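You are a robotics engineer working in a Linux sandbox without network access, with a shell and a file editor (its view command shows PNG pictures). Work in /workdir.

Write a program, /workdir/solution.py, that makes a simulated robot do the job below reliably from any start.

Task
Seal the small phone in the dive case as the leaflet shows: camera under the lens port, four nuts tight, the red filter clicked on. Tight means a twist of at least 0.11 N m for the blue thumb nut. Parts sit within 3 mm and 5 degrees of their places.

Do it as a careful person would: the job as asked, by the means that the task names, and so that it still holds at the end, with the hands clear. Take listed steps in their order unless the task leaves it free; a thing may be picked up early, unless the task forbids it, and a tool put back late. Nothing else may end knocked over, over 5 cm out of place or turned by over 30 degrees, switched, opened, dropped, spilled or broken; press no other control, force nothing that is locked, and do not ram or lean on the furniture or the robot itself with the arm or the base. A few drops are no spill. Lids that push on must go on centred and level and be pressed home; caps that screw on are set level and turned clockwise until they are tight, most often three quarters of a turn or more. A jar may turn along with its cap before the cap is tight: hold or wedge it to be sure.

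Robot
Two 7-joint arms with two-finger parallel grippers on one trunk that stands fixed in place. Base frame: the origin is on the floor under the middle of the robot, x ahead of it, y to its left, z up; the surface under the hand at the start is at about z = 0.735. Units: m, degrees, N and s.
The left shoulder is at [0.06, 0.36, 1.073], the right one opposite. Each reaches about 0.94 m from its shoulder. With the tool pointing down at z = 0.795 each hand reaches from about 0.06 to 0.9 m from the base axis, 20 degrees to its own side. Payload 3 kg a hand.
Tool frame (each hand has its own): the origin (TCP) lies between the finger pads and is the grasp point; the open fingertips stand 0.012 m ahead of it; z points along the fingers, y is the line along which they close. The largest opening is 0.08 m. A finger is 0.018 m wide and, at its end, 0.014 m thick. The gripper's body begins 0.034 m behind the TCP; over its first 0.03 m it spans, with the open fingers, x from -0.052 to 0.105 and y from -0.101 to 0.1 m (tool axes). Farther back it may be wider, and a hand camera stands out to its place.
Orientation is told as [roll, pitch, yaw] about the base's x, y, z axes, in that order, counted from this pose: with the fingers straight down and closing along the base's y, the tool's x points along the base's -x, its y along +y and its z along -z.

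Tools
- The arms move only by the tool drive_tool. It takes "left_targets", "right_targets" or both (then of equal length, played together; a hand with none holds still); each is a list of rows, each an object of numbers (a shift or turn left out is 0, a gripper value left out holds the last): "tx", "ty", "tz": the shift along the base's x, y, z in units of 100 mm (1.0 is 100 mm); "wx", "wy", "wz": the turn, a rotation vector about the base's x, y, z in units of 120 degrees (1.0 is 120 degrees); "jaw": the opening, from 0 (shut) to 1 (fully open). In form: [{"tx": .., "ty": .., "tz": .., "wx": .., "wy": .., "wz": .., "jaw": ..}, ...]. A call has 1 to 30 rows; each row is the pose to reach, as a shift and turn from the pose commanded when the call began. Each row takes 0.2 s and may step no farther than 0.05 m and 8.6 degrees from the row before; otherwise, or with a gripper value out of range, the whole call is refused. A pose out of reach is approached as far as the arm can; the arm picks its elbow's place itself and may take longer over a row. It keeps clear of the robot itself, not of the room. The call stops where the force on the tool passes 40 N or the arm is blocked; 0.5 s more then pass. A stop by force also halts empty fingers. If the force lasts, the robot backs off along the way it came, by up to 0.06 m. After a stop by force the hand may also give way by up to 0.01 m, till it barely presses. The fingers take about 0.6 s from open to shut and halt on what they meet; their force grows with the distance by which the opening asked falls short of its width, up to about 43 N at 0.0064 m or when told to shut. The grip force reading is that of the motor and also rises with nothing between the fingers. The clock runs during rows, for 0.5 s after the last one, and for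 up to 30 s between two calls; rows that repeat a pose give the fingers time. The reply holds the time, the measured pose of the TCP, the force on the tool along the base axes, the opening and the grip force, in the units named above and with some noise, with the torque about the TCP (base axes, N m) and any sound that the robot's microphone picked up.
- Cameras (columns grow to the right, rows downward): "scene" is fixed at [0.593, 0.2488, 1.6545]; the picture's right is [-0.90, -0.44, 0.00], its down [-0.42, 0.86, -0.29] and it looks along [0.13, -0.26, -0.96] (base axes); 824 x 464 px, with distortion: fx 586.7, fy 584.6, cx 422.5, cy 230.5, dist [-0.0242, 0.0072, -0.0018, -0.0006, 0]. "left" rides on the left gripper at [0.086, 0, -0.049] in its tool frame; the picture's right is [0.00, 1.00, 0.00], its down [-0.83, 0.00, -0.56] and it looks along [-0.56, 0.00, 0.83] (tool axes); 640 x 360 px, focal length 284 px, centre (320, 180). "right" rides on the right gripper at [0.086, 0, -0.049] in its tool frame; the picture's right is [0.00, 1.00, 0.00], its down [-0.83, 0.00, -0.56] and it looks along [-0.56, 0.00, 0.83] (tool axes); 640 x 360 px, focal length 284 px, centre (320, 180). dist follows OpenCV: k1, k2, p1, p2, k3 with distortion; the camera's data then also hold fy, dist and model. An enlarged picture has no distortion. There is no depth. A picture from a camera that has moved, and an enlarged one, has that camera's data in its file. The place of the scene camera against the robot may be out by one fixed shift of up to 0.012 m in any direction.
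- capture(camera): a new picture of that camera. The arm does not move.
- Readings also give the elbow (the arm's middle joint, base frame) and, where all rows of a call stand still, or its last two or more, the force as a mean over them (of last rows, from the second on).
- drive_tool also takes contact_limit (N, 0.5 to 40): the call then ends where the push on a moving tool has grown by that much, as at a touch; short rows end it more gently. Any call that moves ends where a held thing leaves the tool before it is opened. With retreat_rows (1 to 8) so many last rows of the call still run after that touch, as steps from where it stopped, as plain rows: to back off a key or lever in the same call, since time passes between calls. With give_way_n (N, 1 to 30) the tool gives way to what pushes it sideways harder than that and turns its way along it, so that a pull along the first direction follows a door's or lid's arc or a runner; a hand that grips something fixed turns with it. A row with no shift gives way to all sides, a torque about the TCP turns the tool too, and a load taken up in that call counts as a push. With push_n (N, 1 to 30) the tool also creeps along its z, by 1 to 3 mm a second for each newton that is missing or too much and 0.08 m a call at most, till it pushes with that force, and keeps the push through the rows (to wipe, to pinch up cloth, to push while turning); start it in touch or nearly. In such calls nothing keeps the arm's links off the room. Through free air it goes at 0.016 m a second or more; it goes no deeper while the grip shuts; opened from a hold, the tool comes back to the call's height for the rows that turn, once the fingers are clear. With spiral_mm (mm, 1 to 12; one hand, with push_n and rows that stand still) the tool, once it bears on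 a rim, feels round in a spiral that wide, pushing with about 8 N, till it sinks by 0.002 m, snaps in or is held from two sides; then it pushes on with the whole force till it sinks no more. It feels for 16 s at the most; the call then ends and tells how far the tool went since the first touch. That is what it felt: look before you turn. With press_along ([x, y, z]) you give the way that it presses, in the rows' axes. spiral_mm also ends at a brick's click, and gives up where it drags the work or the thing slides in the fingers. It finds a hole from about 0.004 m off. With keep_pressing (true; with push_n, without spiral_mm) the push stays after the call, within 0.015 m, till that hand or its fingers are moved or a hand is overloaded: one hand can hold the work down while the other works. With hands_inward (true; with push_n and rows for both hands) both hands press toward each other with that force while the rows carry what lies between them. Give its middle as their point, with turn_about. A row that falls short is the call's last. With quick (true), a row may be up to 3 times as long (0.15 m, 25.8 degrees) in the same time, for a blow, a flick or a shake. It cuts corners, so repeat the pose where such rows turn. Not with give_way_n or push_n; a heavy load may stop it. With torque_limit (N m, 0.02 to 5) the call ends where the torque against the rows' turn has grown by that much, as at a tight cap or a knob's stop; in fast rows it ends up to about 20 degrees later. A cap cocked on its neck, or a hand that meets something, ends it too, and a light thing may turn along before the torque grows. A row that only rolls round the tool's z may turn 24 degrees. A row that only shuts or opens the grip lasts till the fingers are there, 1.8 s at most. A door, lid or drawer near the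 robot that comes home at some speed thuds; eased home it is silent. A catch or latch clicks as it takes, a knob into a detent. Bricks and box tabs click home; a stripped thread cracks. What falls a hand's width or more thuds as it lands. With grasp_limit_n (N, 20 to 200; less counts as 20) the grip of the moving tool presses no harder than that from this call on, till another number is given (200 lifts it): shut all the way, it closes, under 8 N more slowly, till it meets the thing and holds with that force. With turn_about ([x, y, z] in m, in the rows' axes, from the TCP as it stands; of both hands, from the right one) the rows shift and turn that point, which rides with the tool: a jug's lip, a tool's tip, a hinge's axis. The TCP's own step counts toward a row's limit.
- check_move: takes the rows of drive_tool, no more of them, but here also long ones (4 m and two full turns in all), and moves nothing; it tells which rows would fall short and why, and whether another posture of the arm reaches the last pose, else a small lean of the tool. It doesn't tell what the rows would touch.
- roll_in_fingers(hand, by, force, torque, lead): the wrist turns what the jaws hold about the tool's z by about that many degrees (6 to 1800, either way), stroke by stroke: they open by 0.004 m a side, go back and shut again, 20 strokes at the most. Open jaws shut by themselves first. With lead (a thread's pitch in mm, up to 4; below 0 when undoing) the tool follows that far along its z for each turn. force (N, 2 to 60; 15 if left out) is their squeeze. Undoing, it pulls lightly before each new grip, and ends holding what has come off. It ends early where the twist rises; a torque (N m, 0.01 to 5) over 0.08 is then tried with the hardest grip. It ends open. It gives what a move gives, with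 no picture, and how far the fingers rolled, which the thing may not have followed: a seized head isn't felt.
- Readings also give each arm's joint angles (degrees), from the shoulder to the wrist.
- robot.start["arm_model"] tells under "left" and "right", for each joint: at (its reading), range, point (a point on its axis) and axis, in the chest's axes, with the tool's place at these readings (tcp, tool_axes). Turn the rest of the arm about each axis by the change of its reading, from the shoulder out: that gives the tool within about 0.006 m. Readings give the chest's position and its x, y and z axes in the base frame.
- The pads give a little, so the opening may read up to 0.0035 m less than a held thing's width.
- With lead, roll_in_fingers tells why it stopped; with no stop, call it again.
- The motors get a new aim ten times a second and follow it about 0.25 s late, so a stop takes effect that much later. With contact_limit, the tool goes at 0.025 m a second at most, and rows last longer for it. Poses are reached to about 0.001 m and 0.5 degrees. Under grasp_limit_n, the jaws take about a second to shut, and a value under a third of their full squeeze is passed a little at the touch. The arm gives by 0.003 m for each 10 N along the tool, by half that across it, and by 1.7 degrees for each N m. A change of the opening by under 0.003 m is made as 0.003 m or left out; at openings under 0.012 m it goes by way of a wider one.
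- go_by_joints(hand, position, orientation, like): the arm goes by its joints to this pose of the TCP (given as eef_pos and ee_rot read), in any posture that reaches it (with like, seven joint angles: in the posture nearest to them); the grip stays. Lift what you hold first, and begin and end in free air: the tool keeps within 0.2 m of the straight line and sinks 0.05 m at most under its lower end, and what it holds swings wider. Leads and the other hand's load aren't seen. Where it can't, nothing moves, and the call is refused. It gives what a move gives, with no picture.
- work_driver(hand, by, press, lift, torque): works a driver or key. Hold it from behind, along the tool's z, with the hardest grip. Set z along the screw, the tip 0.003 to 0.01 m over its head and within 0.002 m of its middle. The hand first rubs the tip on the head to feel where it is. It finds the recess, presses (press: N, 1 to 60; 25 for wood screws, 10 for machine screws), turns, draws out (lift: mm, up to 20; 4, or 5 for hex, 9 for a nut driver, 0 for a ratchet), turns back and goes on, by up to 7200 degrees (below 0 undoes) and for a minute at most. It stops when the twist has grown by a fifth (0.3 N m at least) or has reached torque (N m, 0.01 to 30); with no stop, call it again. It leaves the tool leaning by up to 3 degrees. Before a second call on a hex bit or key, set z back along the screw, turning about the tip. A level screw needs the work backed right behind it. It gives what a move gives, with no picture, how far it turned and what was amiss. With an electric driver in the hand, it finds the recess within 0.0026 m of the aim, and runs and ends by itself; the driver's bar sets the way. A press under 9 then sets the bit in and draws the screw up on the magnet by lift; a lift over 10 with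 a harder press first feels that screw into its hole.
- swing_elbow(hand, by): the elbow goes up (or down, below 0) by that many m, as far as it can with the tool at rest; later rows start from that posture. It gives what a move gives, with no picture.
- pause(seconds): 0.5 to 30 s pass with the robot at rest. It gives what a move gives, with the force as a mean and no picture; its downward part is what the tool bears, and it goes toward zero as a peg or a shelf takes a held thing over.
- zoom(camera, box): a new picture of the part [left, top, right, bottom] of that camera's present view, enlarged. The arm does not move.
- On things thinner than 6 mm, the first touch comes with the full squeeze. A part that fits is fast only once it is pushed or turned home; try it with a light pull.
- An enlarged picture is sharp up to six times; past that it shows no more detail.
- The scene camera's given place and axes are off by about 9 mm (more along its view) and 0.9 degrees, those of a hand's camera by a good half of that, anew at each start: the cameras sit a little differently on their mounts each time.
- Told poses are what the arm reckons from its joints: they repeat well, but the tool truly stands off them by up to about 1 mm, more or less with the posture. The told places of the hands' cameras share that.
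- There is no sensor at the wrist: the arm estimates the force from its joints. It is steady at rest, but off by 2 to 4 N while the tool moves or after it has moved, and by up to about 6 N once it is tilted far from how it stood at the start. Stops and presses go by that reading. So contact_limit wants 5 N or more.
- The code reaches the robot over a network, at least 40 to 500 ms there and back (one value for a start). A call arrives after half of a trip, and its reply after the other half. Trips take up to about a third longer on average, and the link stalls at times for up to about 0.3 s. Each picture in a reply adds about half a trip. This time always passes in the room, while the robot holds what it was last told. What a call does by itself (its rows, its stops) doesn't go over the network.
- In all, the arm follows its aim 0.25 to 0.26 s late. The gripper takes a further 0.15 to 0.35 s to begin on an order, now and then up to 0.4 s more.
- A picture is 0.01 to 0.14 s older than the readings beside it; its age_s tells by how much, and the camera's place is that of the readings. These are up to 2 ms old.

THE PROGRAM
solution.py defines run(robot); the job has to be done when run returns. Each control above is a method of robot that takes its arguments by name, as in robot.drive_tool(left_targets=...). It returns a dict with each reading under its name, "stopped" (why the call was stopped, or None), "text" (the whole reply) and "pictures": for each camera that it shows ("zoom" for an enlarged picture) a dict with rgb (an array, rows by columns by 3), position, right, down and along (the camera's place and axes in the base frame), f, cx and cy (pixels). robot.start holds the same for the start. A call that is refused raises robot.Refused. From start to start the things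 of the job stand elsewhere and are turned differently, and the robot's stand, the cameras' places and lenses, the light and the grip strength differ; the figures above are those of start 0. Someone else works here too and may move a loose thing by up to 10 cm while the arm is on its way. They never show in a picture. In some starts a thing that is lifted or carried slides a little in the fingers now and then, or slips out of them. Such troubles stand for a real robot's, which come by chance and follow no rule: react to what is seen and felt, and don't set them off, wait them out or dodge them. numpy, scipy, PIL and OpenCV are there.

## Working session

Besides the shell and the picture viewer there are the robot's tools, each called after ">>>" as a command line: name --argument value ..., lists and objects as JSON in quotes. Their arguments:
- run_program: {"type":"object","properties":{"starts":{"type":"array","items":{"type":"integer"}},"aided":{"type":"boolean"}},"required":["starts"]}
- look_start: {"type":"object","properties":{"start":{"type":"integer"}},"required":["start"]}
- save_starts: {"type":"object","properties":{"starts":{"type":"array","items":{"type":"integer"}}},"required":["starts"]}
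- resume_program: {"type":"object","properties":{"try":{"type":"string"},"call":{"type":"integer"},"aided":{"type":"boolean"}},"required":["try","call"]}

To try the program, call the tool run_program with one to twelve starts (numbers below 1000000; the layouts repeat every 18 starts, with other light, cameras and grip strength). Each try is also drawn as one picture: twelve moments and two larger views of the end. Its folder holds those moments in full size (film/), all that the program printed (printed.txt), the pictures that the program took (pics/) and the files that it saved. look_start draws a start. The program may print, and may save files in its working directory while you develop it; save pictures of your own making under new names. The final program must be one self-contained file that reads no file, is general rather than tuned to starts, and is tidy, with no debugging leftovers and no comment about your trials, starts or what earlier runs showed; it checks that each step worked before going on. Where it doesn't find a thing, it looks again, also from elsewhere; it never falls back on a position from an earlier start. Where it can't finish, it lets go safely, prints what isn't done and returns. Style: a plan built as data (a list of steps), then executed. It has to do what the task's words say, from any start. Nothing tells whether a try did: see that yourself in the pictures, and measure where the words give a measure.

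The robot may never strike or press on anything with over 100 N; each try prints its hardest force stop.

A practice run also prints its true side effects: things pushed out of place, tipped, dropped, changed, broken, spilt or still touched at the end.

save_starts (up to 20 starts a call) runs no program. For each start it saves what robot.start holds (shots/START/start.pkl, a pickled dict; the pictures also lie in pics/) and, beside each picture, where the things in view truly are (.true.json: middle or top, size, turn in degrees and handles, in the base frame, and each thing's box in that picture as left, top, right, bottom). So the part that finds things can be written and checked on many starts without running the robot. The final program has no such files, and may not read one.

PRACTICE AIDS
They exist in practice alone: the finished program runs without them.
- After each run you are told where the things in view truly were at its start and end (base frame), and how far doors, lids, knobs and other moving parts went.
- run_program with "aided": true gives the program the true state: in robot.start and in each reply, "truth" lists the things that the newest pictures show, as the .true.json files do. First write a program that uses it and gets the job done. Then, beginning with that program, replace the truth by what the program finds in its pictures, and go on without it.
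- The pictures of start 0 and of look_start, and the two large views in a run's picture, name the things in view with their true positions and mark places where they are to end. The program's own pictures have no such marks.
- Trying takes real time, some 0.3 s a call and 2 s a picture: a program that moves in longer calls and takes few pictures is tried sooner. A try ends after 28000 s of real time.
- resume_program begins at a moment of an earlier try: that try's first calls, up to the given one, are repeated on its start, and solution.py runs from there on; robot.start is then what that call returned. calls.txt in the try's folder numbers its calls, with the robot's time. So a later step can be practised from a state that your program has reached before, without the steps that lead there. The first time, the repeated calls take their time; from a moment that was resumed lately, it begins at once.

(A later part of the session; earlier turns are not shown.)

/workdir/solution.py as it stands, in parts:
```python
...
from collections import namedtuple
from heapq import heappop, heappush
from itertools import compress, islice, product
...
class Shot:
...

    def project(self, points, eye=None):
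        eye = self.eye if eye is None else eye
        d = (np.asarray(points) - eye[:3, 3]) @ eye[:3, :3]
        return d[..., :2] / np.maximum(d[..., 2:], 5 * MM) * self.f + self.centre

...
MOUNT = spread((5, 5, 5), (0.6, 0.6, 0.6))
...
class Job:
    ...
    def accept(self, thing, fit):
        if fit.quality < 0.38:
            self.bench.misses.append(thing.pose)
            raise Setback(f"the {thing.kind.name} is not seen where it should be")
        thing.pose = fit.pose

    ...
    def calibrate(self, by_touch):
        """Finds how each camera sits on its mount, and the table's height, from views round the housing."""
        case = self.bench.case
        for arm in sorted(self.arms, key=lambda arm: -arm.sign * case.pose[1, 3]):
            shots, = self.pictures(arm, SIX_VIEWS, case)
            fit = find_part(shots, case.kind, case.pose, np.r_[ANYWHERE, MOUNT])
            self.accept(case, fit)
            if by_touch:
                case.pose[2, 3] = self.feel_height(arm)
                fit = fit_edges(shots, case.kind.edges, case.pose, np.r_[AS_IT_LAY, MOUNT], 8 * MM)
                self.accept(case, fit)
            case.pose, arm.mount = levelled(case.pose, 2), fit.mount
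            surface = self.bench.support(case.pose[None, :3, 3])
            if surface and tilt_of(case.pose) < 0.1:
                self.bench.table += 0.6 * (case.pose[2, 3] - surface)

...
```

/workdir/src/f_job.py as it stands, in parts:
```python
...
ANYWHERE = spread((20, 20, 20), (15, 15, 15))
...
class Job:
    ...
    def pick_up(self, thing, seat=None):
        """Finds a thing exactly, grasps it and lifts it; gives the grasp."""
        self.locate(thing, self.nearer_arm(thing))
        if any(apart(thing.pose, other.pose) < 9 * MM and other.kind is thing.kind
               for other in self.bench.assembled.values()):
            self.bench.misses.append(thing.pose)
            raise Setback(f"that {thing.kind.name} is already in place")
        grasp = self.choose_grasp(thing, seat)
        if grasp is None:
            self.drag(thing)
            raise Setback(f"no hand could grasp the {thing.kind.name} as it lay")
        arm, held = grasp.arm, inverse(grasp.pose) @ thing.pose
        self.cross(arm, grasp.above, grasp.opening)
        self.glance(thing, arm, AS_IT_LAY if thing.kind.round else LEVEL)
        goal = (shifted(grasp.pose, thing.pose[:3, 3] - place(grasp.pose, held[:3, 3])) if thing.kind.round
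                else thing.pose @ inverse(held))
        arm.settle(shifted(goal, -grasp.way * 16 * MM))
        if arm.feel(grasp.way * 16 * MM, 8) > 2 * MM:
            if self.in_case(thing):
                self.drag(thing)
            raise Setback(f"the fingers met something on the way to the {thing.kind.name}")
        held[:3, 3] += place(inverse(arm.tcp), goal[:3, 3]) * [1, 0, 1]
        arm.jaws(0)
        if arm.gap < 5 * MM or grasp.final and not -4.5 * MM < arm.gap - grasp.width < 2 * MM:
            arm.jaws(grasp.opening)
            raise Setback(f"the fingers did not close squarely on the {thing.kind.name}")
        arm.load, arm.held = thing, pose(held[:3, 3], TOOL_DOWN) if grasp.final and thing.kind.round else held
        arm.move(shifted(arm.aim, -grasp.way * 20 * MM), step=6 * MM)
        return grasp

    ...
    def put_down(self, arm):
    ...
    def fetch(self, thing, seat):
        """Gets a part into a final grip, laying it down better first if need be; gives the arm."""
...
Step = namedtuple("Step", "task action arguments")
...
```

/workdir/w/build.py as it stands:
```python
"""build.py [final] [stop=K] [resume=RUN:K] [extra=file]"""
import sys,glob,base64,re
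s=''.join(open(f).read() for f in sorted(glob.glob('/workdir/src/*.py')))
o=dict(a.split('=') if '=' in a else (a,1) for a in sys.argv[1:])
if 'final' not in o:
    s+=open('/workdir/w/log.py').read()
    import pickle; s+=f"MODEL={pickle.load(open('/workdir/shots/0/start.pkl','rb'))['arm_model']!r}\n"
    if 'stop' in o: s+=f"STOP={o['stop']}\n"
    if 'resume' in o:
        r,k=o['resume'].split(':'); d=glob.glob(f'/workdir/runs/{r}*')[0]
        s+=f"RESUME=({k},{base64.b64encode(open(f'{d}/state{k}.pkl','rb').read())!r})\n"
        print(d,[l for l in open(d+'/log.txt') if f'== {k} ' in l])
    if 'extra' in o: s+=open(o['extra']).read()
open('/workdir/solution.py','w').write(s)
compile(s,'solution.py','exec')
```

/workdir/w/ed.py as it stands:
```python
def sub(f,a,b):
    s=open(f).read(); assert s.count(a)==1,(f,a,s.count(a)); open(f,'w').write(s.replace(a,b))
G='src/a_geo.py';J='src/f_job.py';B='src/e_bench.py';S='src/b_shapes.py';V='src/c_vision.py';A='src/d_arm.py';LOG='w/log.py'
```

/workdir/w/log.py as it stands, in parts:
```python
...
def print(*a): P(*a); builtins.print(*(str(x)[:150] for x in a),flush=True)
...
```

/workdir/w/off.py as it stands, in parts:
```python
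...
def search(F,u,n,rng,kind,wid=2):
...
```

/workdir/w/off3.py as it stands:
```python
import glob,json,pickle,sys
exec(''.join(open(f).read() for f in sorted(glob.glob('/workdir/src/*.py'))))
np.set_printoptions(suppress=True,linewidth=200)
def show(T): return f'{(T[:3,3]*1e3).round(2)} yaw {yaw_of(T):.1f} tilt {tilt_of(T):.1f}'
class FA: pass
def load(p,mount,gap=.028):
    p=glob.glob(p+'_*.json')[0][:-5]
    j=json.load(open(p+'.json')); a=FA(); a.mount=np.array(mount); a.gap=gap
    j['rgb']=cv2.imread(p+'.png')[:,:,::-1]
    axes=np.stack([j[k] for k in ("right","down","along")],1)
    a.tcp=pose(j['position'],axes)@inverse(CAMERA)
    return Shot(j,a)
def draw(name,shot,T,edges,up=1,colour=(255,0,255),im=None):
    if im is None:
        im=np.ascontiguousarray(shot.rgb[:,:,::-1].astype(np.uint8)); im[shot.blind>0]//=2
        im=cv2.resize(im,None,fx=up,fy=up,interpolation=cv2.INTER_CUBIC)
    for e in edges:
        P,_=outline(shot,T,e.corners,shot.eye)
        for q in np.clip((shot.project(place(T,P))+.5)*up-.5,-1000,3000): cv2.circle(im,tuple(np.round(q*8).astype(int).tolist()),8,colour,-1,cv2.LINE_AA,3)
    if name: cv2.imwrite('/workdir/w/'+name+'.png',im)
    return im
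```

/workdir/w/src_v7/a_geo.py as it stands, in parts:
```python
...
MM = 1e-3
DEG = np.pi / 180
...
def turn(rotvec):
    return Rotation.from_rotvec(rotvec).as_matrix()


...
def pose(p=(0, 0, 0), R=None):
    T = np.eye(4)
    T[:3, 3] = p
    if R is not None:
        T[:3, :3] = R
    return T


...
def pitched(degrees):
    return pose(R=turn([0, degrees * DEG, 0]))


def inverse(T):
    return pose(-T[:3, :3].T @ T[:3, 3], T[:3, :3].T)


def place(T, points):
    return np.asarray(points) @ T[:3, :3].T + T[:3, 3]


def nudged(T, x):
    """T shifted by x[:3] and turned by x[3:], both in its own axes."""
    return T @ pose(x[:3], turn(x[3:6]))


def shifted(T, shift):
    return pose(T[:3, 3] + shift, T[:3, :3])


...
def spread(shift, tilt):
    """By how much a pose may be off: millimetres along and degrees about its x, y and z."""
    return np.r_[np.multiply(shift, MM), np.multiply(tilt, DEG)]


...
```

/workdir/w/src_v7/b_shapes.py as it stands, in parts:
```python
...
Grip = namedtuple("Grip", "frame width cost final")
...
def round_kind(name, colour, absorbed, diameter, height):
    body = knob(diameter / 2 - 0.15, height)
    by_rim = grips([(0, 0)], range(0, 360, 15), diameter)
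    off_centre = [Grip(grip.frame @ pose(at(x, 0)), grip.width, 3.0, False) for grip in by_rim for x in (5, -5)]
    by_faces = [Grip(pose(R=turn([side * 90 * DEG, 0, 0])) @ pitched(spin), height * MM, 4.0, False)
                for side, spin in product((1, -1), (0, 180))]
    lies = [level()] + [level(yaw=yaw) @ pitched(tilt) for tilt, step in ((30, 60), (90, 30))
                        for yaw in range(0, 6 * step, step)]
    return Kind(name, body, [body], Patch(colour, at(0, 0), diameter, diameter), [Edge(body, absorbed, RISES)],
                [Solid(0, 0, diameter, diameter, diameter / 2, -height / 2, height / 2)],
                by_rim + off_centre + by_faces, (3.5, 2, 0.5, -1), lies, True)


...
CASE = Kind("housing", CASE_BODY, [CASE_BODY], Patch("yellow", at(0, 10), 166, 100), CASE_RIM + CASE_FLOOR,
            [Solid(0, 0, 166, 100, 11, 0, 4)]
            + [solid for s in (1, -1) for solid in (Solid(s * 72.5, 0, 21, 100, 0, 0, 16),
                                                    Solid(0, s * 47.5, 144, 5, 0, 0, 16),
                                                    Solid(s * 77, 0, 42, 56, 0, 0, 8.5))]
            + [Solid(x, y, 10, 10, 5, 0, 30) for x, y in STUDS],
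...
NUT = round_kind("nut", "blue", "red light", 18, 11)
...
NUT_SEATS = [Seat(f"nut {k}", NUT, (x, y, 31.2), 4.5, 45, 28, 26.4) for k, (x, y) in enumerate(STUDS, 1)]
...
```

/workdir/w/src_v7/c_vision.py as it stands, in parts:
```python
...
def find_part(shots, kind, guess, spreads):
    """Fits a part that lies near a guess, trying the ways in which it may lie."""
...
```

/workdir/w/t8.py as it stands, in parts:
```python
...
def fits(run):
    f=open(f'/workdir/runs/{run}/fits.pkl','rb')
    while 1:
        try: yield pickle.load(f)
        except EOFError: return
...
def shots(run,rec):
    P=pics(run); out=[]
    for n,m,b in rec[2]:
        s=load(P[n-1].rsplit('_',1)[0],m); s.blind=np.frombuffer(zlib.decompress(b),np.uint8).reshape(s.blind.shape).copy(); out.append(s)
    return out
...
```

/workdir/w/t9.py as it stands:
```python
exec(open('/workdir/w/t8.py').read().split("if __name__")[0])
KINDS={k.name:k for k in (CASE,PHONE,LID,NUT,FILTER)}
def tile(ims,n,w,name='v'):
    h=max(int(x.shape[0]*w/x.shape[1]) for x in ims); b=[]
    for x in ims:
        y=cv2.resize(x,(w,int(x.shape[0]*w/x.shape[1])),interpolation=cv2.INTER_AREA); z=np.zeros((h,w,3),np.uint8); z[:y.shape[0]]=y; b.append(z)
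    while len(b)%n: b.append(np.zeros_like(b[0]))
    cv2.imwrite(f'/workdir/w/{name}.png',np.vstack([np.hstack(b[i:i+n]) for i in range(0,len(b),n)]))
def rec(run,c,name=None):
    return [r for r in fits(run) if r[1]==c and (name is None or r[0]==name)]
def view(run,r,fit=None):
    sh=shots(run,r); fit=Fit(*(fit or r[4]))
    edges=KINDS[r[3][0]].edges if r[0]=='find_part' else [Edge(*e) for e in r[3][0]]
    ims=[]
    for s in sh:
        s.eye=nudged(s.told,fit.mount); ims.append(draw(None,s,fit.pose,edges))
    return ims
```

```bash
cd /workdir && python - <<'E'
exec(open('w/ed.py').read())
sub(S,'''    by_faces = [Grip(pose(R=turn([side * 90 * DEG, 0, 0])) @ pitched(spin), height * MM, 4.0, False)
                for side, spin in product((1, -1), (0, 180))]
''','''    by_faces = [Grip(pose(R=turn([side * 90 * DEG, 0, 0])) @ pitched(spin), height * MM, 4.0, False)
                for side, spin in product((1, -1), (0, 180))]
    by_corners = [Grip(grip.frame @ pose(R=turn([roll * DEG, 0, 0])), np.hypot(diameter, height) * MM, 6.0, False)
                  for grip in by_rim for roll in (45, -45)]
''')
sub(S,'by_rim + off_centre + by_faces, (3.5','by_rim + off_centre + by_faces + by_corners, (3.5')
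sub(J,'''        goal = (shifted(grasp.pose, thing.pose[:3, 3] - place(grasp.pose, held[:3, 3])) if thing.kind.round
                else thing.pose @ inverse(held))
''','''        goal = (shifted(grasp.pose, (thing.pose - grasp.pose @ held)[:3, 3] * [1, 1, 0]) if thing.kind.round
                else thing.pose @ inverse(held))
''')
E
cat > w/x11.py <<'E'
def _far(job):
    t=max((t for t in job.bench.loose if t.kind is NUT),key=lambda t:t.pose[0,3])
    if t.pose[0,3]>0.8 or job.attempt==0: job.put_down(job.fetch(t,NUT_SEATS[0]))
PLAN=PLAN[:5]+[Step('far nut',_far,()),PLAN[-1]]
ATTEMPTS=5
E
python w/build.py extra=w/x11.py
```

```text
(no output)
```

>>> run_program --starts '[73,1009,1027,1045,1063,1081,1099,66]' --aided true

```text
start 73: the program ran to its end; ended at 384 s after 303 calls; force stops 0; side effects: none; picture: runs/062_start73/film.png
truly, at the start (base frame, m): dive housing middle [0.749, -0.045, 0.756], turned -89.0 degrees; small teal phone middle [0.764, 0.064, 0.745], turned -75.0 degrees; clear housing lid middle [0.755, -0.267, 0.75], turned -167.0 degrees; blue thumb nut middle [0.691, 0.165, 0.746], turned -104.0 degrees; blue thumb nut middle [0.803, 0.214, 0.746], turned -12.0 degrees; blue thumb nut middle [0.61, 0.018, 0.746], turned 9.0 degrees; blue thumb nut middle [0.888, 0.057, 0.743], turned 82.0 degrees; red lens filter middle [0.642, 0.218, 0.746], turned -156.0 degrees; dive case board middle [0.741, -0.046, 0.738], turned -89.0 degrees
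truly, at the end (base frame, m): dive housing middle [0.471, 0.017, 0.75], turned 180.0 degrees; small teal phone middle [0.764, 0.064, 0.745], turned -75.0 degrees; clear housing lid middle [0.755, -0.267, 0.75], turned -167.0 degrees; blue thumb nut middle [0.691, 0.165, 0.746], turned -104.0 degrees; blue thumb nut middle [0.803, 0.214, 0.746], turned -12.0 degrees; blue thumb nut middle [0.61, 0.018, 0.746], turned 9.0 degrees; blue thumb nut middle [0.57, -0.018, 0.74], turned -45.0 degrees; red lens filter middle [0.642, 0.218, 0.746], turned -156.0 degrees
Done: the phone is sealed in, four nuts are tight and the filter is clicked on.

start 1009: the program ran to its end; ended at 395 s after 271 calls; force stops 0; side effects: none; picture: runs/062_start1009/film.png
truly, at the start (base frame, m): dive housing middle [0.749, -0.045, 0.756], turned -89.0 degrees; small teal phone middle [0.764, 0.064, 0.745], turned -75.0 degrees; clear housing lid middle [0.755, -0.267, 0.75], turned -167.0 degrees; blue thumb nut middle [0.691, 0.165, 0.746], turned -104.0 degrees; blue thumb nut middle [0.803, 0.214, 0.746], turned -12.0 degrees; blue thumb nut middle [0.61, 0.018, 0.746], turned 9.0 degrees; blue thumb nut middle [0.888, 0.057, 0.743], turned 82.0 degrees; red lens filter middle [0.642, 0.218, 0.746], turned -156.0 degrees; dive case board middle [0.741, -0.046, 0.738], turned -89.0 degrees
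truly, at the end (base frame, m): dive housing middle [0.47, 0.018, 0.75], turned 180.0 degrees; small teal phone middle [0.764, 0.064, 0.745], turned -75.0 degrees; clear housing lid middle [0.755, -0.267, 0.75], turned -167.0 degrees; blue thumb nut middle [0.691, 0.165, 0.746], turned -104.0 degrees; blue thumb nut middle [0.803, 0.214, 0.746], turned -12.0 degrees; blue thumb nut middle [0.61, 0.018, 0.746], turned 9.0 degrees; blue thumb nut middle [0.57, -0.018, 0.74], turned 55.0 degrees; red lens filter middle [0.642, 0.218, 0.746], turned -156.0 degrees
Done: the phone is sealed in, four nuts are tight and the filter is clicked on.

start 1027: the program ran to its end; ended at 353 s after 272 calls; force stops 0; side effects: none; picture: runs/062_start1027/film.png
truly, at the start (base frame, m): dive housing middle [0.749, -0.045, 0.756], turned -89.0 degrees; small teal phone middle [0.764, 0.064, 0.745], turned -75.0 degrees; clear housing lid middle [0.755, -0.267, 0.75], turned -167.0 degrees; blue thumb nut middle [0.691, 0.165, 0.746], turned -104.0 degrees; blue thumb nut middle [0.803, 0.214, 0.746], turned -12.0 degrees; blue thumb nut middle [0.61, 0.018, 0.746], turned 9.0 degrees; blue thumb nut middle [0.888, 0.057, 0.743], turned 82.0 degrees; red lens filter middle [0.642, 0.218, 0.746], turned -156.0 degrees; dive case board middle [0.741, -0.046, 0.738], turned -89.0 degrees
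truly, at the end (base frame, m): dive housing middle [0.472, 0.018, 0.75], turned 180.0 degrees; small teal phone middle [0.764, 0.064, 0.745], turned -75.0 degrees; clear housing lid middle [0.755, -0.267, 0.75], turned -167.0 degrees; blue thumb nut middle [0.691, 0.165, 0.746], turned -104.0 degrees; blue thumb nut middle [0.803, 0.214, 0.746], turned -12.0 degrees; blue thumb nut middle [0.61, 0.018, 0.746], turned 9.0 degrees; blue thumb nut middle [0.57, -0.018, 0.74], turned -67.0 degrees; red lens filter middle [0.642, 0.218, 0.746], turned -156.0 degrees
Done: the phone is sealed in, four nuts are tight and the filter is clicked on.

start 1045: the program ran to its end; ended at 418 s after 305 calls; force stops 0; side effects: none; picture: runs/062_start1045/film.png
truly, at the start (base frame, m): dive housing middle [0.749, -0.046, 0.756], turned -89.0 degrees; small teal phone middle [0.764, 0.064, 0.745], turned -75.0 degrees; clear housing lid middle [0.755, -0.268, 0.75], turned -167.0 degrees; blue thumb nut middle [0.691, 0.165, 0.746], turned -104.0 degrees; blue thumb nut middle [0.803, 0.214, 0.746], turned -12.0 degrees; blue thumb nut middle [0.61, 0.018, 0.746], turned 9.0 degrees; blue thumb nut middle [0.888, 0.056, 0.743], turned 82.0 degrees; red lens filter middle [0.642, 0.218, 0.746], turned -156.0 degrees; dive case board middle [0.741, -0.046, 0.738], turned -89.0 degrees
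truly, at the end (base frame, m): dive housing middle [0.471, 0.02, 0.75], turned -180.0 degrees; small teal phone middle [0.764, 0.064, 0.745], turned -75.0 degrees; clear housing lid middle [0.755, -0.268, 0.75], turned -167.0 degrees; blue thumb nut middle [0.691, 0.165, 0.746], turned -104.0 degrees; blue thumb nut middle [0.803, 0.214, 0.746], turned -12.0 degrees; blue thumb nut middle [0.61, 0.018, 0.746], turned 9.0 degrees; blue thumb nut middle [0.572, -0.016, 0.74], turned -42.0 degrees; red lens filter middle [0.642, 0.218, 0.746], turned -156.0 degrees
Done: the phone is sealed in, four nuts are tight and the filter is clicked on.

start 1063: the program ran to its end; ended at 582 s after 438 calls; force stops 0; side effects: none; picture: runs/062_start1063/film.png
truly, at the start (base frame, m): dive housing middle [0.749, -0.046, 0.756], turned -89.0 degrees; small teal phone middle [0.764, 0.064, 0.745], turned -75.0 degrees; clear housing lid middle [0.755, -0.268, 0.75], turned -167.0 degrees; blue thumb nut middle [0.691, 0.165, 0.746], turned -104.0 degrees; blue thumb nut middle [0.803, 0.214, 0.746], turned -12.0 degrees; blue thumb nut middle [0.61, 0.018, 0.746], turned 9.0 degrees; blue thumb nut middle [0.888, 0.056, 0.743], turned 82.0 degrees; red lens filter middle [0.642, 0.218, 0.746], turned -156.0 degrees; dive case board middle [0.741, -0.046, 0.738], turned -89.0 degrees
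truly, at the end (base frame, m): 
Setback at 'calibrate the cameras': the housing is not seen where it should be
Setback at 'calibrate the cameras': the housing is not seen where it should be
Setback at 'calibrate the cameras': the housing is not seen where it should be
Done: the phone is sealed in, four nuts are tight and the filter is clicked on.

start 1081: the program ran to its end; ended at 336 s after 273 calls; force stops 0; side effects: none; picture: runs/062_start1081/film.png
truly, at the start (base frame, m): dive housing middle [0.749, -0.045, 0.756], turned -89.0 degrees; small teal phone middle [0.764, 0.064, 0.745], turned -75.0 degrees; clear housing lid middle [0.755, -0.267, 0.75], turned -167.0 degrees; blue thumb nut middle [0.691, 0.165, 0.746], turned -104.0 degrees; blue thumb nut middle [0.803, 0.214, 0.746], turned -12.0 degrees; blue thumb nut middle [0.61, 0.018, 0.746], turned 9.0 degrees; blue thumb nut middle [0.888, 0.057, 0.743], turned 82.0 degrees; red lens filter middle [0.642, 0.218, 0.746], turned -156.0 degrees; dive case board middle [0.741, -0.046, 0.738], turned -89.0 degrees
truly, at the end (base frame, m): 
Done: the phone is sealed in, four nuts are tight and the filter is clicked on.

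start 1099: the program ran to its end; ended at 390 s after 302 calls; force stops 0; side effects: none; picture: runs/062_start1099/film.png
truly, at the start (base frame, m): dive housing middle [0.749, -0.045, 0.756], turned -89.0 degrees; small teal phone middle [0.764, 0.064, 0.745], turned -75.0 degrees; clear housing lid middle [0.755, -0.267, 0.75], turned -167.0 degrees; blue thumb nut middle [0.691, 0.165, 0.746], turned -104.0 degrees; blue thumb nut middle [0.803, 0.214, 0.746], turned -12.0 degrees; blue thumb nut middle [0.61, 0.018, 0.746], turned 9.0 degrees; blue thumb nut middle [0.888, 0.057, 0.743], turned 82.0 degrees; red lens filter middle [0.642, 0.218, 0.746], turned -156.0 degrees; dive case board middle [0.741, -0.046, 0.738], turned -89.0 degrees
truly, at the end (base frame, m): dive housing middle [0.47, 0.02, 0.75], turned -180.0 degrees; small teal phone middle [0.764, 0.064, 0.745], turned -75.0 degrees; clear housing lid middle [0.755, -0.267, 0.75], turned -167.0 degrees; blue thumb nut middle [0.691, 0.165, 0.746], turned -104.0 degrees; blue thumb nut middle [0.803, 0.214, 0.746], turned -12.0 degrees; blue thumb nut middle [0.61, 0.018, 0.746], turned 9.0 degrees; blue thumb nut middle [0.569, -0.017, 0.74], turned -38.0 degrees; red lens filter middle [0.642, 0.218, 0.746], turned -156.0 degrees
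Done: the phone is sealed in, four nuts are tight and the filter is clicked on.

start 66: the program ran to its end; ended at 282 s after 240 calls; force stops 0; side effects: none; picture: runs/062_start66/film.png
truly, at the start (base frame, m): dive housing middle [0.553, 0.008, 0.756], turned 55.0 degrees; small teal phone middle [0.544, 0.221, 0.745], turned -174.0 degrees; clear housing lid middle [0.63, -0.189, 0.75], turned -173.0 degrees; blue thumb nut middle [0.705, 0.013, 0.746], turned 20.0 degrees; blue thumb nut middle [0.642, 0.201, 0.746], turned -121.0 degrees; blue thumb nut middle [0.774, 0.275, 0.743], turned -4.0 degrees; blue thumb nut middle [0.778, 0.03, 0.74], turned 172.0 degrees; red lens filter middle [0.67, 0.258, 0.747], turned -15.0 degrees; dive case board middle [0.629, 0.01, 0.738], turned -93.0 degrees
truly, at the end (base frame, m): dive housing middle [0.399, 0.0, 0.75], turned 180.0 degrees; small teal phone middle [0.544, 0.221, 0.745], turned -174.0 degrees; clear housing lid middle [0.63, -0.189, 0.75], turned -173.0 degrees; blue thumb nut middle [0.705, 0.013, 0.746], turned 20.0 degrees; blue thumb nut middle [0.642, 0.201, 0.746], turned -121.0 degrees; blue thumb nut middle [0.774, 0.275, 0.743], turned -4.0 degrees; blue thumb nut middle [0.56, 0.014, 0.746], turned 111.0 degrees; red lens filter middle [0.67, 0.258, 0.747], turned -15.0 degrees
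Done: the phone is sealed in, four nuts are tight and the filter is clicked on.
```

```bash
cd /workdir && for d in runs/062*; do echo ${d#*start}; sed -n '/== 5 /,$p' $d/log.txt | grep -E "grasp|Setback|feel.*16.0" | cut -c1-170 | sed 's/^\[[^]]*\]//'; done; sed -n '1,/== 2 /p' runs/062_start1063/log.txt | cut -c1-220; grep -E "put hous|grasp hous|Setb" runs/062_start66/log.txt | cut -c1-170
```

```text
1009
    feel left 16.0 short 0.0 F [ 0.9 -0.4  2. ] gap 0.0301
   grasp nut left cost 11.7 final False lean 39 yaw -184 stretch 0.715 open 30 gap 15.8 grip 42.3 held [-7.9  0.   9.6] 52
    feel right 16.0 short 0.0 F [0.9 3.5 0.7] gap 0.0301
   grasp nut right cost 0.0 final True lean 0 yaw 144 stretch 0.574 open 30 gap 16.7 grip 42.0 held [-0.1  0.   8.8] 0
1027
    feel left 16.0 short 0.0 F [-2.2  0.1 -2.3] gap 0.03
   grasp nut left cost 11.7 final False lean 38 yaw -184 stretch 0.715 open 30 gap 16.0 grip 26.1 held [-7.4  0.  10.8] 53
    feel left 16.0 short 0.0 F [-0.7  0.2 -1.7] gap 0.031
   grasp nut left cost 0.0 final True lean 0 yaw -5 stretch 0.540 open 30 gap 16.1 grip 26.1 held [-0.1  0.   8.4] 0
1045
    feel left 16.0 short 0.0 F [0.5 0.6 0.4] gap 0.03
   grasp nut left cost 16.1 final False lean 42 yaw -182 stretch 0.714 open 30 gap 16.1 grip 24.9 held [-8.9  0.   9.5] 52
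    feel left 16.0 short 0.0 F [0.3 3.3 1.9] gap 0.0311
   grasp nut left cost 8.1 final False lean 21 yaw -154 stretch 0.654 open 30 gap 16.1 grip 25.0 held [ 3.8 -0.  10.1] 68
    feel right 16.0 short 0.0 F [-1.6  0.6  2.3] gap 0.03
   grasp nut right cost 0.0 final True lean 0 yaw 140 stretch 0.572 open 30 gap 17.2 grip 24.9 held [-0.2  0.   9. ] 0
1063
    feel left 16.0 short 0.0 F [-0.6 -0.3  0. ] gap 0.03
   grasp nut left cost 12.6 final False lean 39 yaw -184 stretch 0.715 open 30 gap 15.4 grip 40.9 held [-8.8 -0.  11.8] 52
    feel left 16.0 short 0.0 F [-0.5 -0.5  1.6] gap 0.0305
   grasp nut left cost 0.0 final True lean 0 yaw -7 stretch 0.542 open 30 gap 16.0 grip 40.9 held [0.  0.  8.1] 0
1081
    feel left 16.0 short 0.0 F [-2.3  0.4 -0.6] gap 0.03
   grasp nut left cost 11.8 final False lean 38 yaw -185 stretch 0.716 open 30 gap 15.6 grip 36.9 held [-8.4  0.  10.6] 52
    feel left 16.0 short 0.0 F [-0.1 -0.2  0.4] gap 0.0306
   grasp nut left cost 0.0 final True lean 0 yaw -7 stretch 0.541 open 30 gap 16.0 grip 36.9 held [0.3 0.  8.6] 0
1099
    feel left 16.0 short 0.0 F [0.9 0.8 1.9] gap 0.03
   grasp nut left cost 15.3 final False lean 38 yaw -186 stretch 0.717 open 30 gap 16.0 grip 35.0 held [-6.9  0.   8.9] 52
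    feel left 16.0 short 0.0 F [0.7 1.  0.7] gap 0.0308
   grasp nut left cost 8.1 final False lean 22 yaw -151 stretch 0.654 open 30 gap 16.0 grip 34.9 held [3.4 0.  9.9] 68
    feel right 16.0 short 0.0 F [-0.8  0.2  1.2] gap 0.03
   grasp nut right cost 0.0 final True lean 0 yaw 138 stretch 0.570 open 30 gap 16.8 grip 35.2 held [0.4 0.  8.3] 0
66
    feel left 16.0 short 0.0 F [ 0.2 -0.6  1.1] gap 0.0301
   grasp nut left cost 4.4 final True lean 0 yaw 1 stretch 0.711 open 30 gap 16.4 grip 31.0 held [ 0.1  0.  13. ] 0
73
    feel left 16.0 short 0.0 F [ 1.7 -0.3 -0.2] gap 0.0301
   grasp nut left cost 17.0 final False lean 40 yaw -183 stretch 0.715 open 30 gap 15.7 grip 33.0 held [-9.  -0.  11.6] 52
    feel left 16.0 short 0.0 F [-0.1  0.6 -0.4] gap 0.0304
   grasp nut left cost 8.6 final False lean 16 yaw -148 stretch 0.661 open 30 gap 16.1 grip 33.3 held [ 2.8 -0.  10.2] 75
    feel right 16.0 short 0.0 F [-1.   0.7  3.9] gap 0.0301
   grasp nut right cost 0.0 final True lean 0 yaw 139 stretch 0.587 open 30 gap 17.1 grip 33.5 held [0.3 0.  8.6] 0
[    0.0 c0 p0] == 0 find the housing  (real 0 s, table 735.0)
[   34.9 c28 p8]   board q 0.46
[   34.9 c28 p8]   board [741.5 -43.  735. ] yaw -0.0 tilt 0.0 | housing [759. -43.]; phone [761.  68.]; lid [ 752. -244.]; nut [684. 165.]; nut [606.  22.]; nut [792. 213.]; nut [884.  60.]; filter [640. 221.]
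[   34.9 c28 p8] == 1 calibrate the cameras  (real 18 s, table 735.0)
[   59.9 c52 p14]   fit housing q 0.12 [765.2 -49.3 754.3] yaw 4.7 tilt 4.2 | d [ 6.7 -6.6 13.3] [-10.4   -2.45   4.14  -2.81   2.92  -2.26]
[   59.9 c52 p14] Setback at 'calibrate the cameras': the housing is not seen where it should be
[  101.1 c83 p22]   board q 0.53
[  101.1 c83 p22]   board [741.5 -43.4 735. ] yaw 0.2 tilt 0.0 | housing [759. -43.]; phone [760.  69.]; lid [ 752. -246.]; nut [684. 166.]; nut [791. 214.]; nut [881.  61.]; nut [607.  23.]; filter [636. 218.]
[  126.0 c107 p28]   fit housing q 0.11 [764.9 -48.9 754.6] yaw 4.3 tilt 5.1 | d [ 6.4 -6.2 13.6] [-8.85 -3.39  4.   -3.3   2.45 -1.71]
[  126.0 c107 p28] Setback at 'calibrate the cameras': the housing is not seen where it should be
[  168.4 c138 p36]   board q 0.45
[  168.4 c138 p36]   board [741.3 -43.6 735. ] yaw 0.2 tilt 0.0 | housing [759. -43.]; phone [758.  68.]; lid [ 750. -246.]; nut [682. 164.]; nut [792. 213.]; nut [608.  23.]; nut [887.  59.]; nut [901.  73.]; filter [64
[  193.6 c162 p42]   fit housing q 0.28 [762.8 -48.9 748.4] yaw 5.2 tilt 4.9 | d [ 4.3 -6.2  7.4] [-18.67  -8.57  11.01  -2.93   5.22  -2.47]
[  193.6 c162 p42] Setback at 'calibrate the cameras': the housing is not seen where it should be
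[  235.4 c193 p50]   board q 0.46
[  235.4 c193 p50]   board [742.1 -43.4 735. ] yaw 0.1 tilt 0.0 | housing [759. -43.]; phone [762.  68.]; lid [ 753. -243.]; nut [607.  22.]; nut [686. 165.]; nut [801. 217.]; nut [876.  55.]; nut [884.  58.]; filter [63
[  260.6 c217 p56]   fit housing q 0.93 [756.1 -46.9 740.2] yaw 0.7 tilt 0.1 | d [-2.4 -4.2 -0.8] [ 1.19  0.48 24.06  0.52 -0.01 -0.06]
[  290.1 c242 p62]   fit housing q 0.93 [756.1 -45.4 741.5] yaw 0.7 tilt 0.0 | d [-0.   1.5  1.3] [ 0.9  -3.14 -1.74 -0.14 -0.33 -0.56]
[  290.1 c242 p62] == 2 find the parts  (real 167 s, table 735.1)
[  141.2 c132 p33]   grasp housing left cost 5.0 final False lean 0 yaw -125 stretch 0.449 open 33 gap 20.3 grip 30.2 held [ 0.2 72.5 23.7] 0
[  155.7 c139 p33]   put housing [398.3  -6.5 734.4] yaw -90.0 tilt 0.0 lean 0
```

```bash
cd /workdir && cat w/t8.py | head -30; sed -n '/== 4 /,/== 5 /p' runs/062_start1063/log.txt | cut -c1-200; python - <<'E'
import re,glob,numpy as np
np.set_printoptions(suppress=True,precision=2,linewidth=200)
M={}
for f in sorted(glob.glob('/workdir/runs/*/log.txt')):
    s=open(f).read()
    if '== 4 ' not in s or '== 5 ' not in s: continue
    s=s[s.index('== 4 '):s.index('== 5 ')]
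    r=re.findall(r'fit housing q (\S+) .*\| d \[.*?\] \[(.*?)\]',s)
    if len(r)==4: M[re.search(r'start(\d+)',f).group(1)]=[np.array(r[k][1].split(),float) for k in (1,3)]
A=np.array([m for v in M.values() for m in v]); print(len(A),A.mean(0),A.std(0),abs(A).max(0)); print(np.sort(A[:,2]))
E
grep -c "calibrate the cameras': " runs/0[3-6]*/log.txt | grep -v ":0"
```

```text
exec(open('/workdir/w/off3.py').read())
import zlib,subprocess
def fits(run):
    f=open(f'/workdir/runs/{run}/fits.pkl','rb')
    while 1:
        try: yield pickle.load(f)
        except EOFError: return
def pics(run):
    return sorted((x for x in glob.glob(f'/workdir/runs/{run}/pics/*.png') if not x.split('/')[-1].startswith('000')),key=lambda x:int(x.split('/')[-1].split('_')[0]))
def shots(run,rec):
    P=pics(run); out=[]
    for n,m,b in rec[2]:
        s=load(P[n-1].rsplit('_',1)[0],m); s.blind=np.frombuffer(zlib.decompress(b),np.uint8).reshape(s.blind.shape).copy(); out.append(s)
    return out
if __name__=='__main__':
  for run in ('026_start7','026_start5','026_start9','026_start15','026_start12','026_start1'):
    print(run,[(r[1],round(r[4][1],2)) for r in fits(run) if r[0]=='fit_edges' and len(r[2])==6 and len(r[3][0])==2])
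[  389.4 c312 p77] == 4 calibrate the cameras at the place of work  (real 224 s, table 735.1)
[  414.7 c336 p83]   fit housing q 0.91 [471.3  10.  735.4] yaw -89.8 tilt 0.2 | d [ 0.3 -0.   0.3] [ 0.62 -3.78 -1.55 -0.34 -0.22 -0.46]
[  426.1 c340 p83]    feel left 30.0 short 9.9 F [-0.4 -0.6  1.8] gap 0.0
[  427.4 c341 p83]   felt left 735.3
[  427.4 c341 p83]   fit housing q 0.91 [471.3  10.  735.3] yaw -89.8 tilt 0.2 | d [ 0. -0.  0.] [ 0.61 -3.83 -1.5  -0.35 -0.22 -0.46]
[  455.8 c367 p89]   fit housing q 0.89 [471.3   8.4 733.7] yaw -89.8 tilt 0.2 | d [-0.  -1.5 -1.6] [ 1.54 -0.14 24.1   0.41 -0.12 -0.1 ]
[  466.9 c371 p89]    feel right 30.0 short 11.5 F [ 1.7 -2.3  0. ] gap 0.0
[  468.2 c372 p89]   felt right 735.2
[  468.2 c372 p89]   fit housing q 0.84 [471.2   8.4 735. ] yaw -89.7 tilt 0.2 | d [-0.  -0.1 -0.2] [ 1.05  0.85 23.09  0.48  0.05 -0.2 ]
[  468.2 c372 p89] == 5 far nut  (real 261 s, table 735.1)
104 [ 0.   -0.64 -0.54 -0.16 -0.01 -0.04] [3.26 3.19 6.16 0.31 0.39 0.35] [ 7.99 10.63 23.09  0.99  0.94  1.04]
[-14.41 -12.47 -11.19 -10.75 -10.61 -10.06  -9.99  -9.61  -9.52  -9.36  -8.95  -8.15  -8.13  -8.05  -7.57  -7.2   -6.99  -6.5   -5.99  -5.86  -5.67  -5.29  -5.16  -5.02  -4.87  -4.77  -4.71  -4.6
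  -4.44  -4.29  -4.29  -3.85  -3.28  -3.17  -3.06  -3.04  -3.03  -2.88  -2.85  -2.78  -2.38  -2.28  -2.17  -2.01  -1.87  -1.8   -1.78  -1.59  -1.5   -1.34  -1.2   -0.72  -0.7   -0.68  -0.43  -0.42
  -0.19  -0.01   0.06   0.12   0.13   0.58   0.83   1.09   1.22   1.53   1.63   1.89   2.09   2.11   2.29   2.53   2.99   3.     3.06   3.15   3.4    3.66   4.38   4.57   4.65   4.79   4.81   4.87
   5.48   5.79   5.82   5.84   5.94   6.11   6.45   6.53   6.57   7.02   7.15   7.18   7.7    7.8    9.08   9.54   9.77  10.23  10.92  23.09]
runs/035_start36/log.txt:2
runs/062_start1063/log.txt:3
```

```bash
cd /workdir && cat w/off3.py | head -20; cat > w/t22.py <<'E'
import time
exec(open('/workdir/w/t9.py').read())
np.set_printoptions(suppress=True,precision=1,linewidth=200)
for run in ('062_start1063','035_start36'):
    for r in fits(run):
        if r[0]=='find_part' and len(r[3][2])==12 and r[4][1]<0.5:
            sh=shots(run,r); out=[]
            for name,z,sp in (('base',0,5),('sp12',0,12),('z+15',15,5),('z-15',-15,5),('z+15,12',15,12)):
                for s in sh: s.mount=np.array([0,0,z*MM,0,0,0]); s.eye=nudged(s.told,s.mount)
                t=time.time(); f=find_part(sh,CASE,r[3][1],np.r_[ANYWHERE,spread((5,5,sp),(.6,.6,.6))])
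                out.append(f'{name} {f.quality:.2f} z{f.mount[2]*1e3:.0f}')
            print(run,r[1],len(sh),out,round(time.time()-t,1))
E
python w/t22.py
```

```text
import glob,json,pickle,sys
exec(''.join(open(f).read() for f in sorted(glob.glob('/workdir/src/*.py'))))
np.set_printoptions(suppress=True,linewidth=200)
def show(T): return f'{(T[:3,3]*1e3).round(2)} yaw {yaw_of(T):.1f} tilt {tilt_of(T):.1f}'
class FA: pass
def load(p,mount,gap=.028):
    p=glob.glob(p+'_*.json')[0][:-5]
    j=json.load(open(p+'.json')); a=FA(); a.mount=np.array(mount); a.gap=gap
    j['rgb']=cv2.imread(p+'.png')[:,:,::-1]
    axes=np.stack([j[k] for k in ("right","down","along")],1)
    a.tcp=pose(j['position'],axes)@inverse(CAMERA)
    return Shot(j,a)
def draw(name,shot,T,edges,up=1,colour=(255,0,255),im=None):
    if im is None:
        im=np.ascontiguousarray(shot.rgb[:,:,::-1].astype(np.uint8)); im[shot.blind>0]//=2
        im=cv2.resize(im,None,fx=up,fy=up,interpolation=cv2.INTER_CUBIC)
    for e in edges:
        P,_=outline(shot,T,e.corners,shot.eye)
        for q in np.clip((shot.project(place(T,P))+.5)*up-.5,-1000,3000): cv2.circle(im,tuple(np.round(q*8).astype(int).tolist()),8,colour,-1,cv2.LINE_AA,3)
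    if name: cv2.imwrite('/workdir/w/'+name+'.png',im)
062_start1063 52 6 ['base 0.12 z4', 'sp12 0.09 z7', 'z+15 0.96 z24', 'z-15 0.08 z19', 'z+15,12 0.96 z24'] 0.5
062_start1063 107 6 ['base 0.11 z4', 'sp12 0.11 z4', 'z+15 0.94 z24', 'z-15 0.12 z14', 'z+15,12 0.94 z24'] 0.5
062_start1063 162 6 ['base 0.28 z11', 'sp12 0.28 z11', 'z+15 0.93 z24', 'z-15 0.20 z4', 'z+15,12 0.93 z24'] 0.5
035_start36 57 6 ['base 0.84 z10', 'sp12 0.84 z10', 'z+15 0.84 z10', 'z-15 0.84 z10', 'z+15,12 0.84 z10'] 0.5
035_start36 95 6 ['base 0.91 z10', 'sp12 0.91 z10', 'z+15 0.91 z10', 'z-15 0.91 z10', 'z+15,12 0.91 z10'] 0.5
```

```bash
cd /workdir && python - <<'E'
exec(open('w/ed.py').read())
sub(G,'from heapq','from copy import copy\nfrom heapq')
sub(V,'''    def project(self, points, eye=None):
''','''    def advanced(self, by):
        """The same picture, with the camera taken to sit so much farther along its view."""
        shot = copy(self)
        shot.mount = self.mount + [0, 0, by, 0, 0, 0]
        shot.eye = nudged(self.told, shot.mount)
        return shot

    def project(self, points, eye=None):
''')
sub(J,'''            fit = find_part(shots, case.kind, case.pose, np.r_[ANYWHERE, MOUNT])
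            self.accept(case, fit)
''','''            fits = [find_part([shot.advanced(by * MM) for shot in shots], case.kind, case.pose, np.r_[ANYWHERE, MOUNT])
                    for by in ([0] if by_touch else [0, 15, -15])]
            fit = max(fits, key=lambda fit: fit.quality)
            self.accept(case, fit)
''')
E
python w/build.py final; awk 'length>120{print FILENAME": "FNR": "length}' solution.py; python w/build.py
```

```text
(no output)
```

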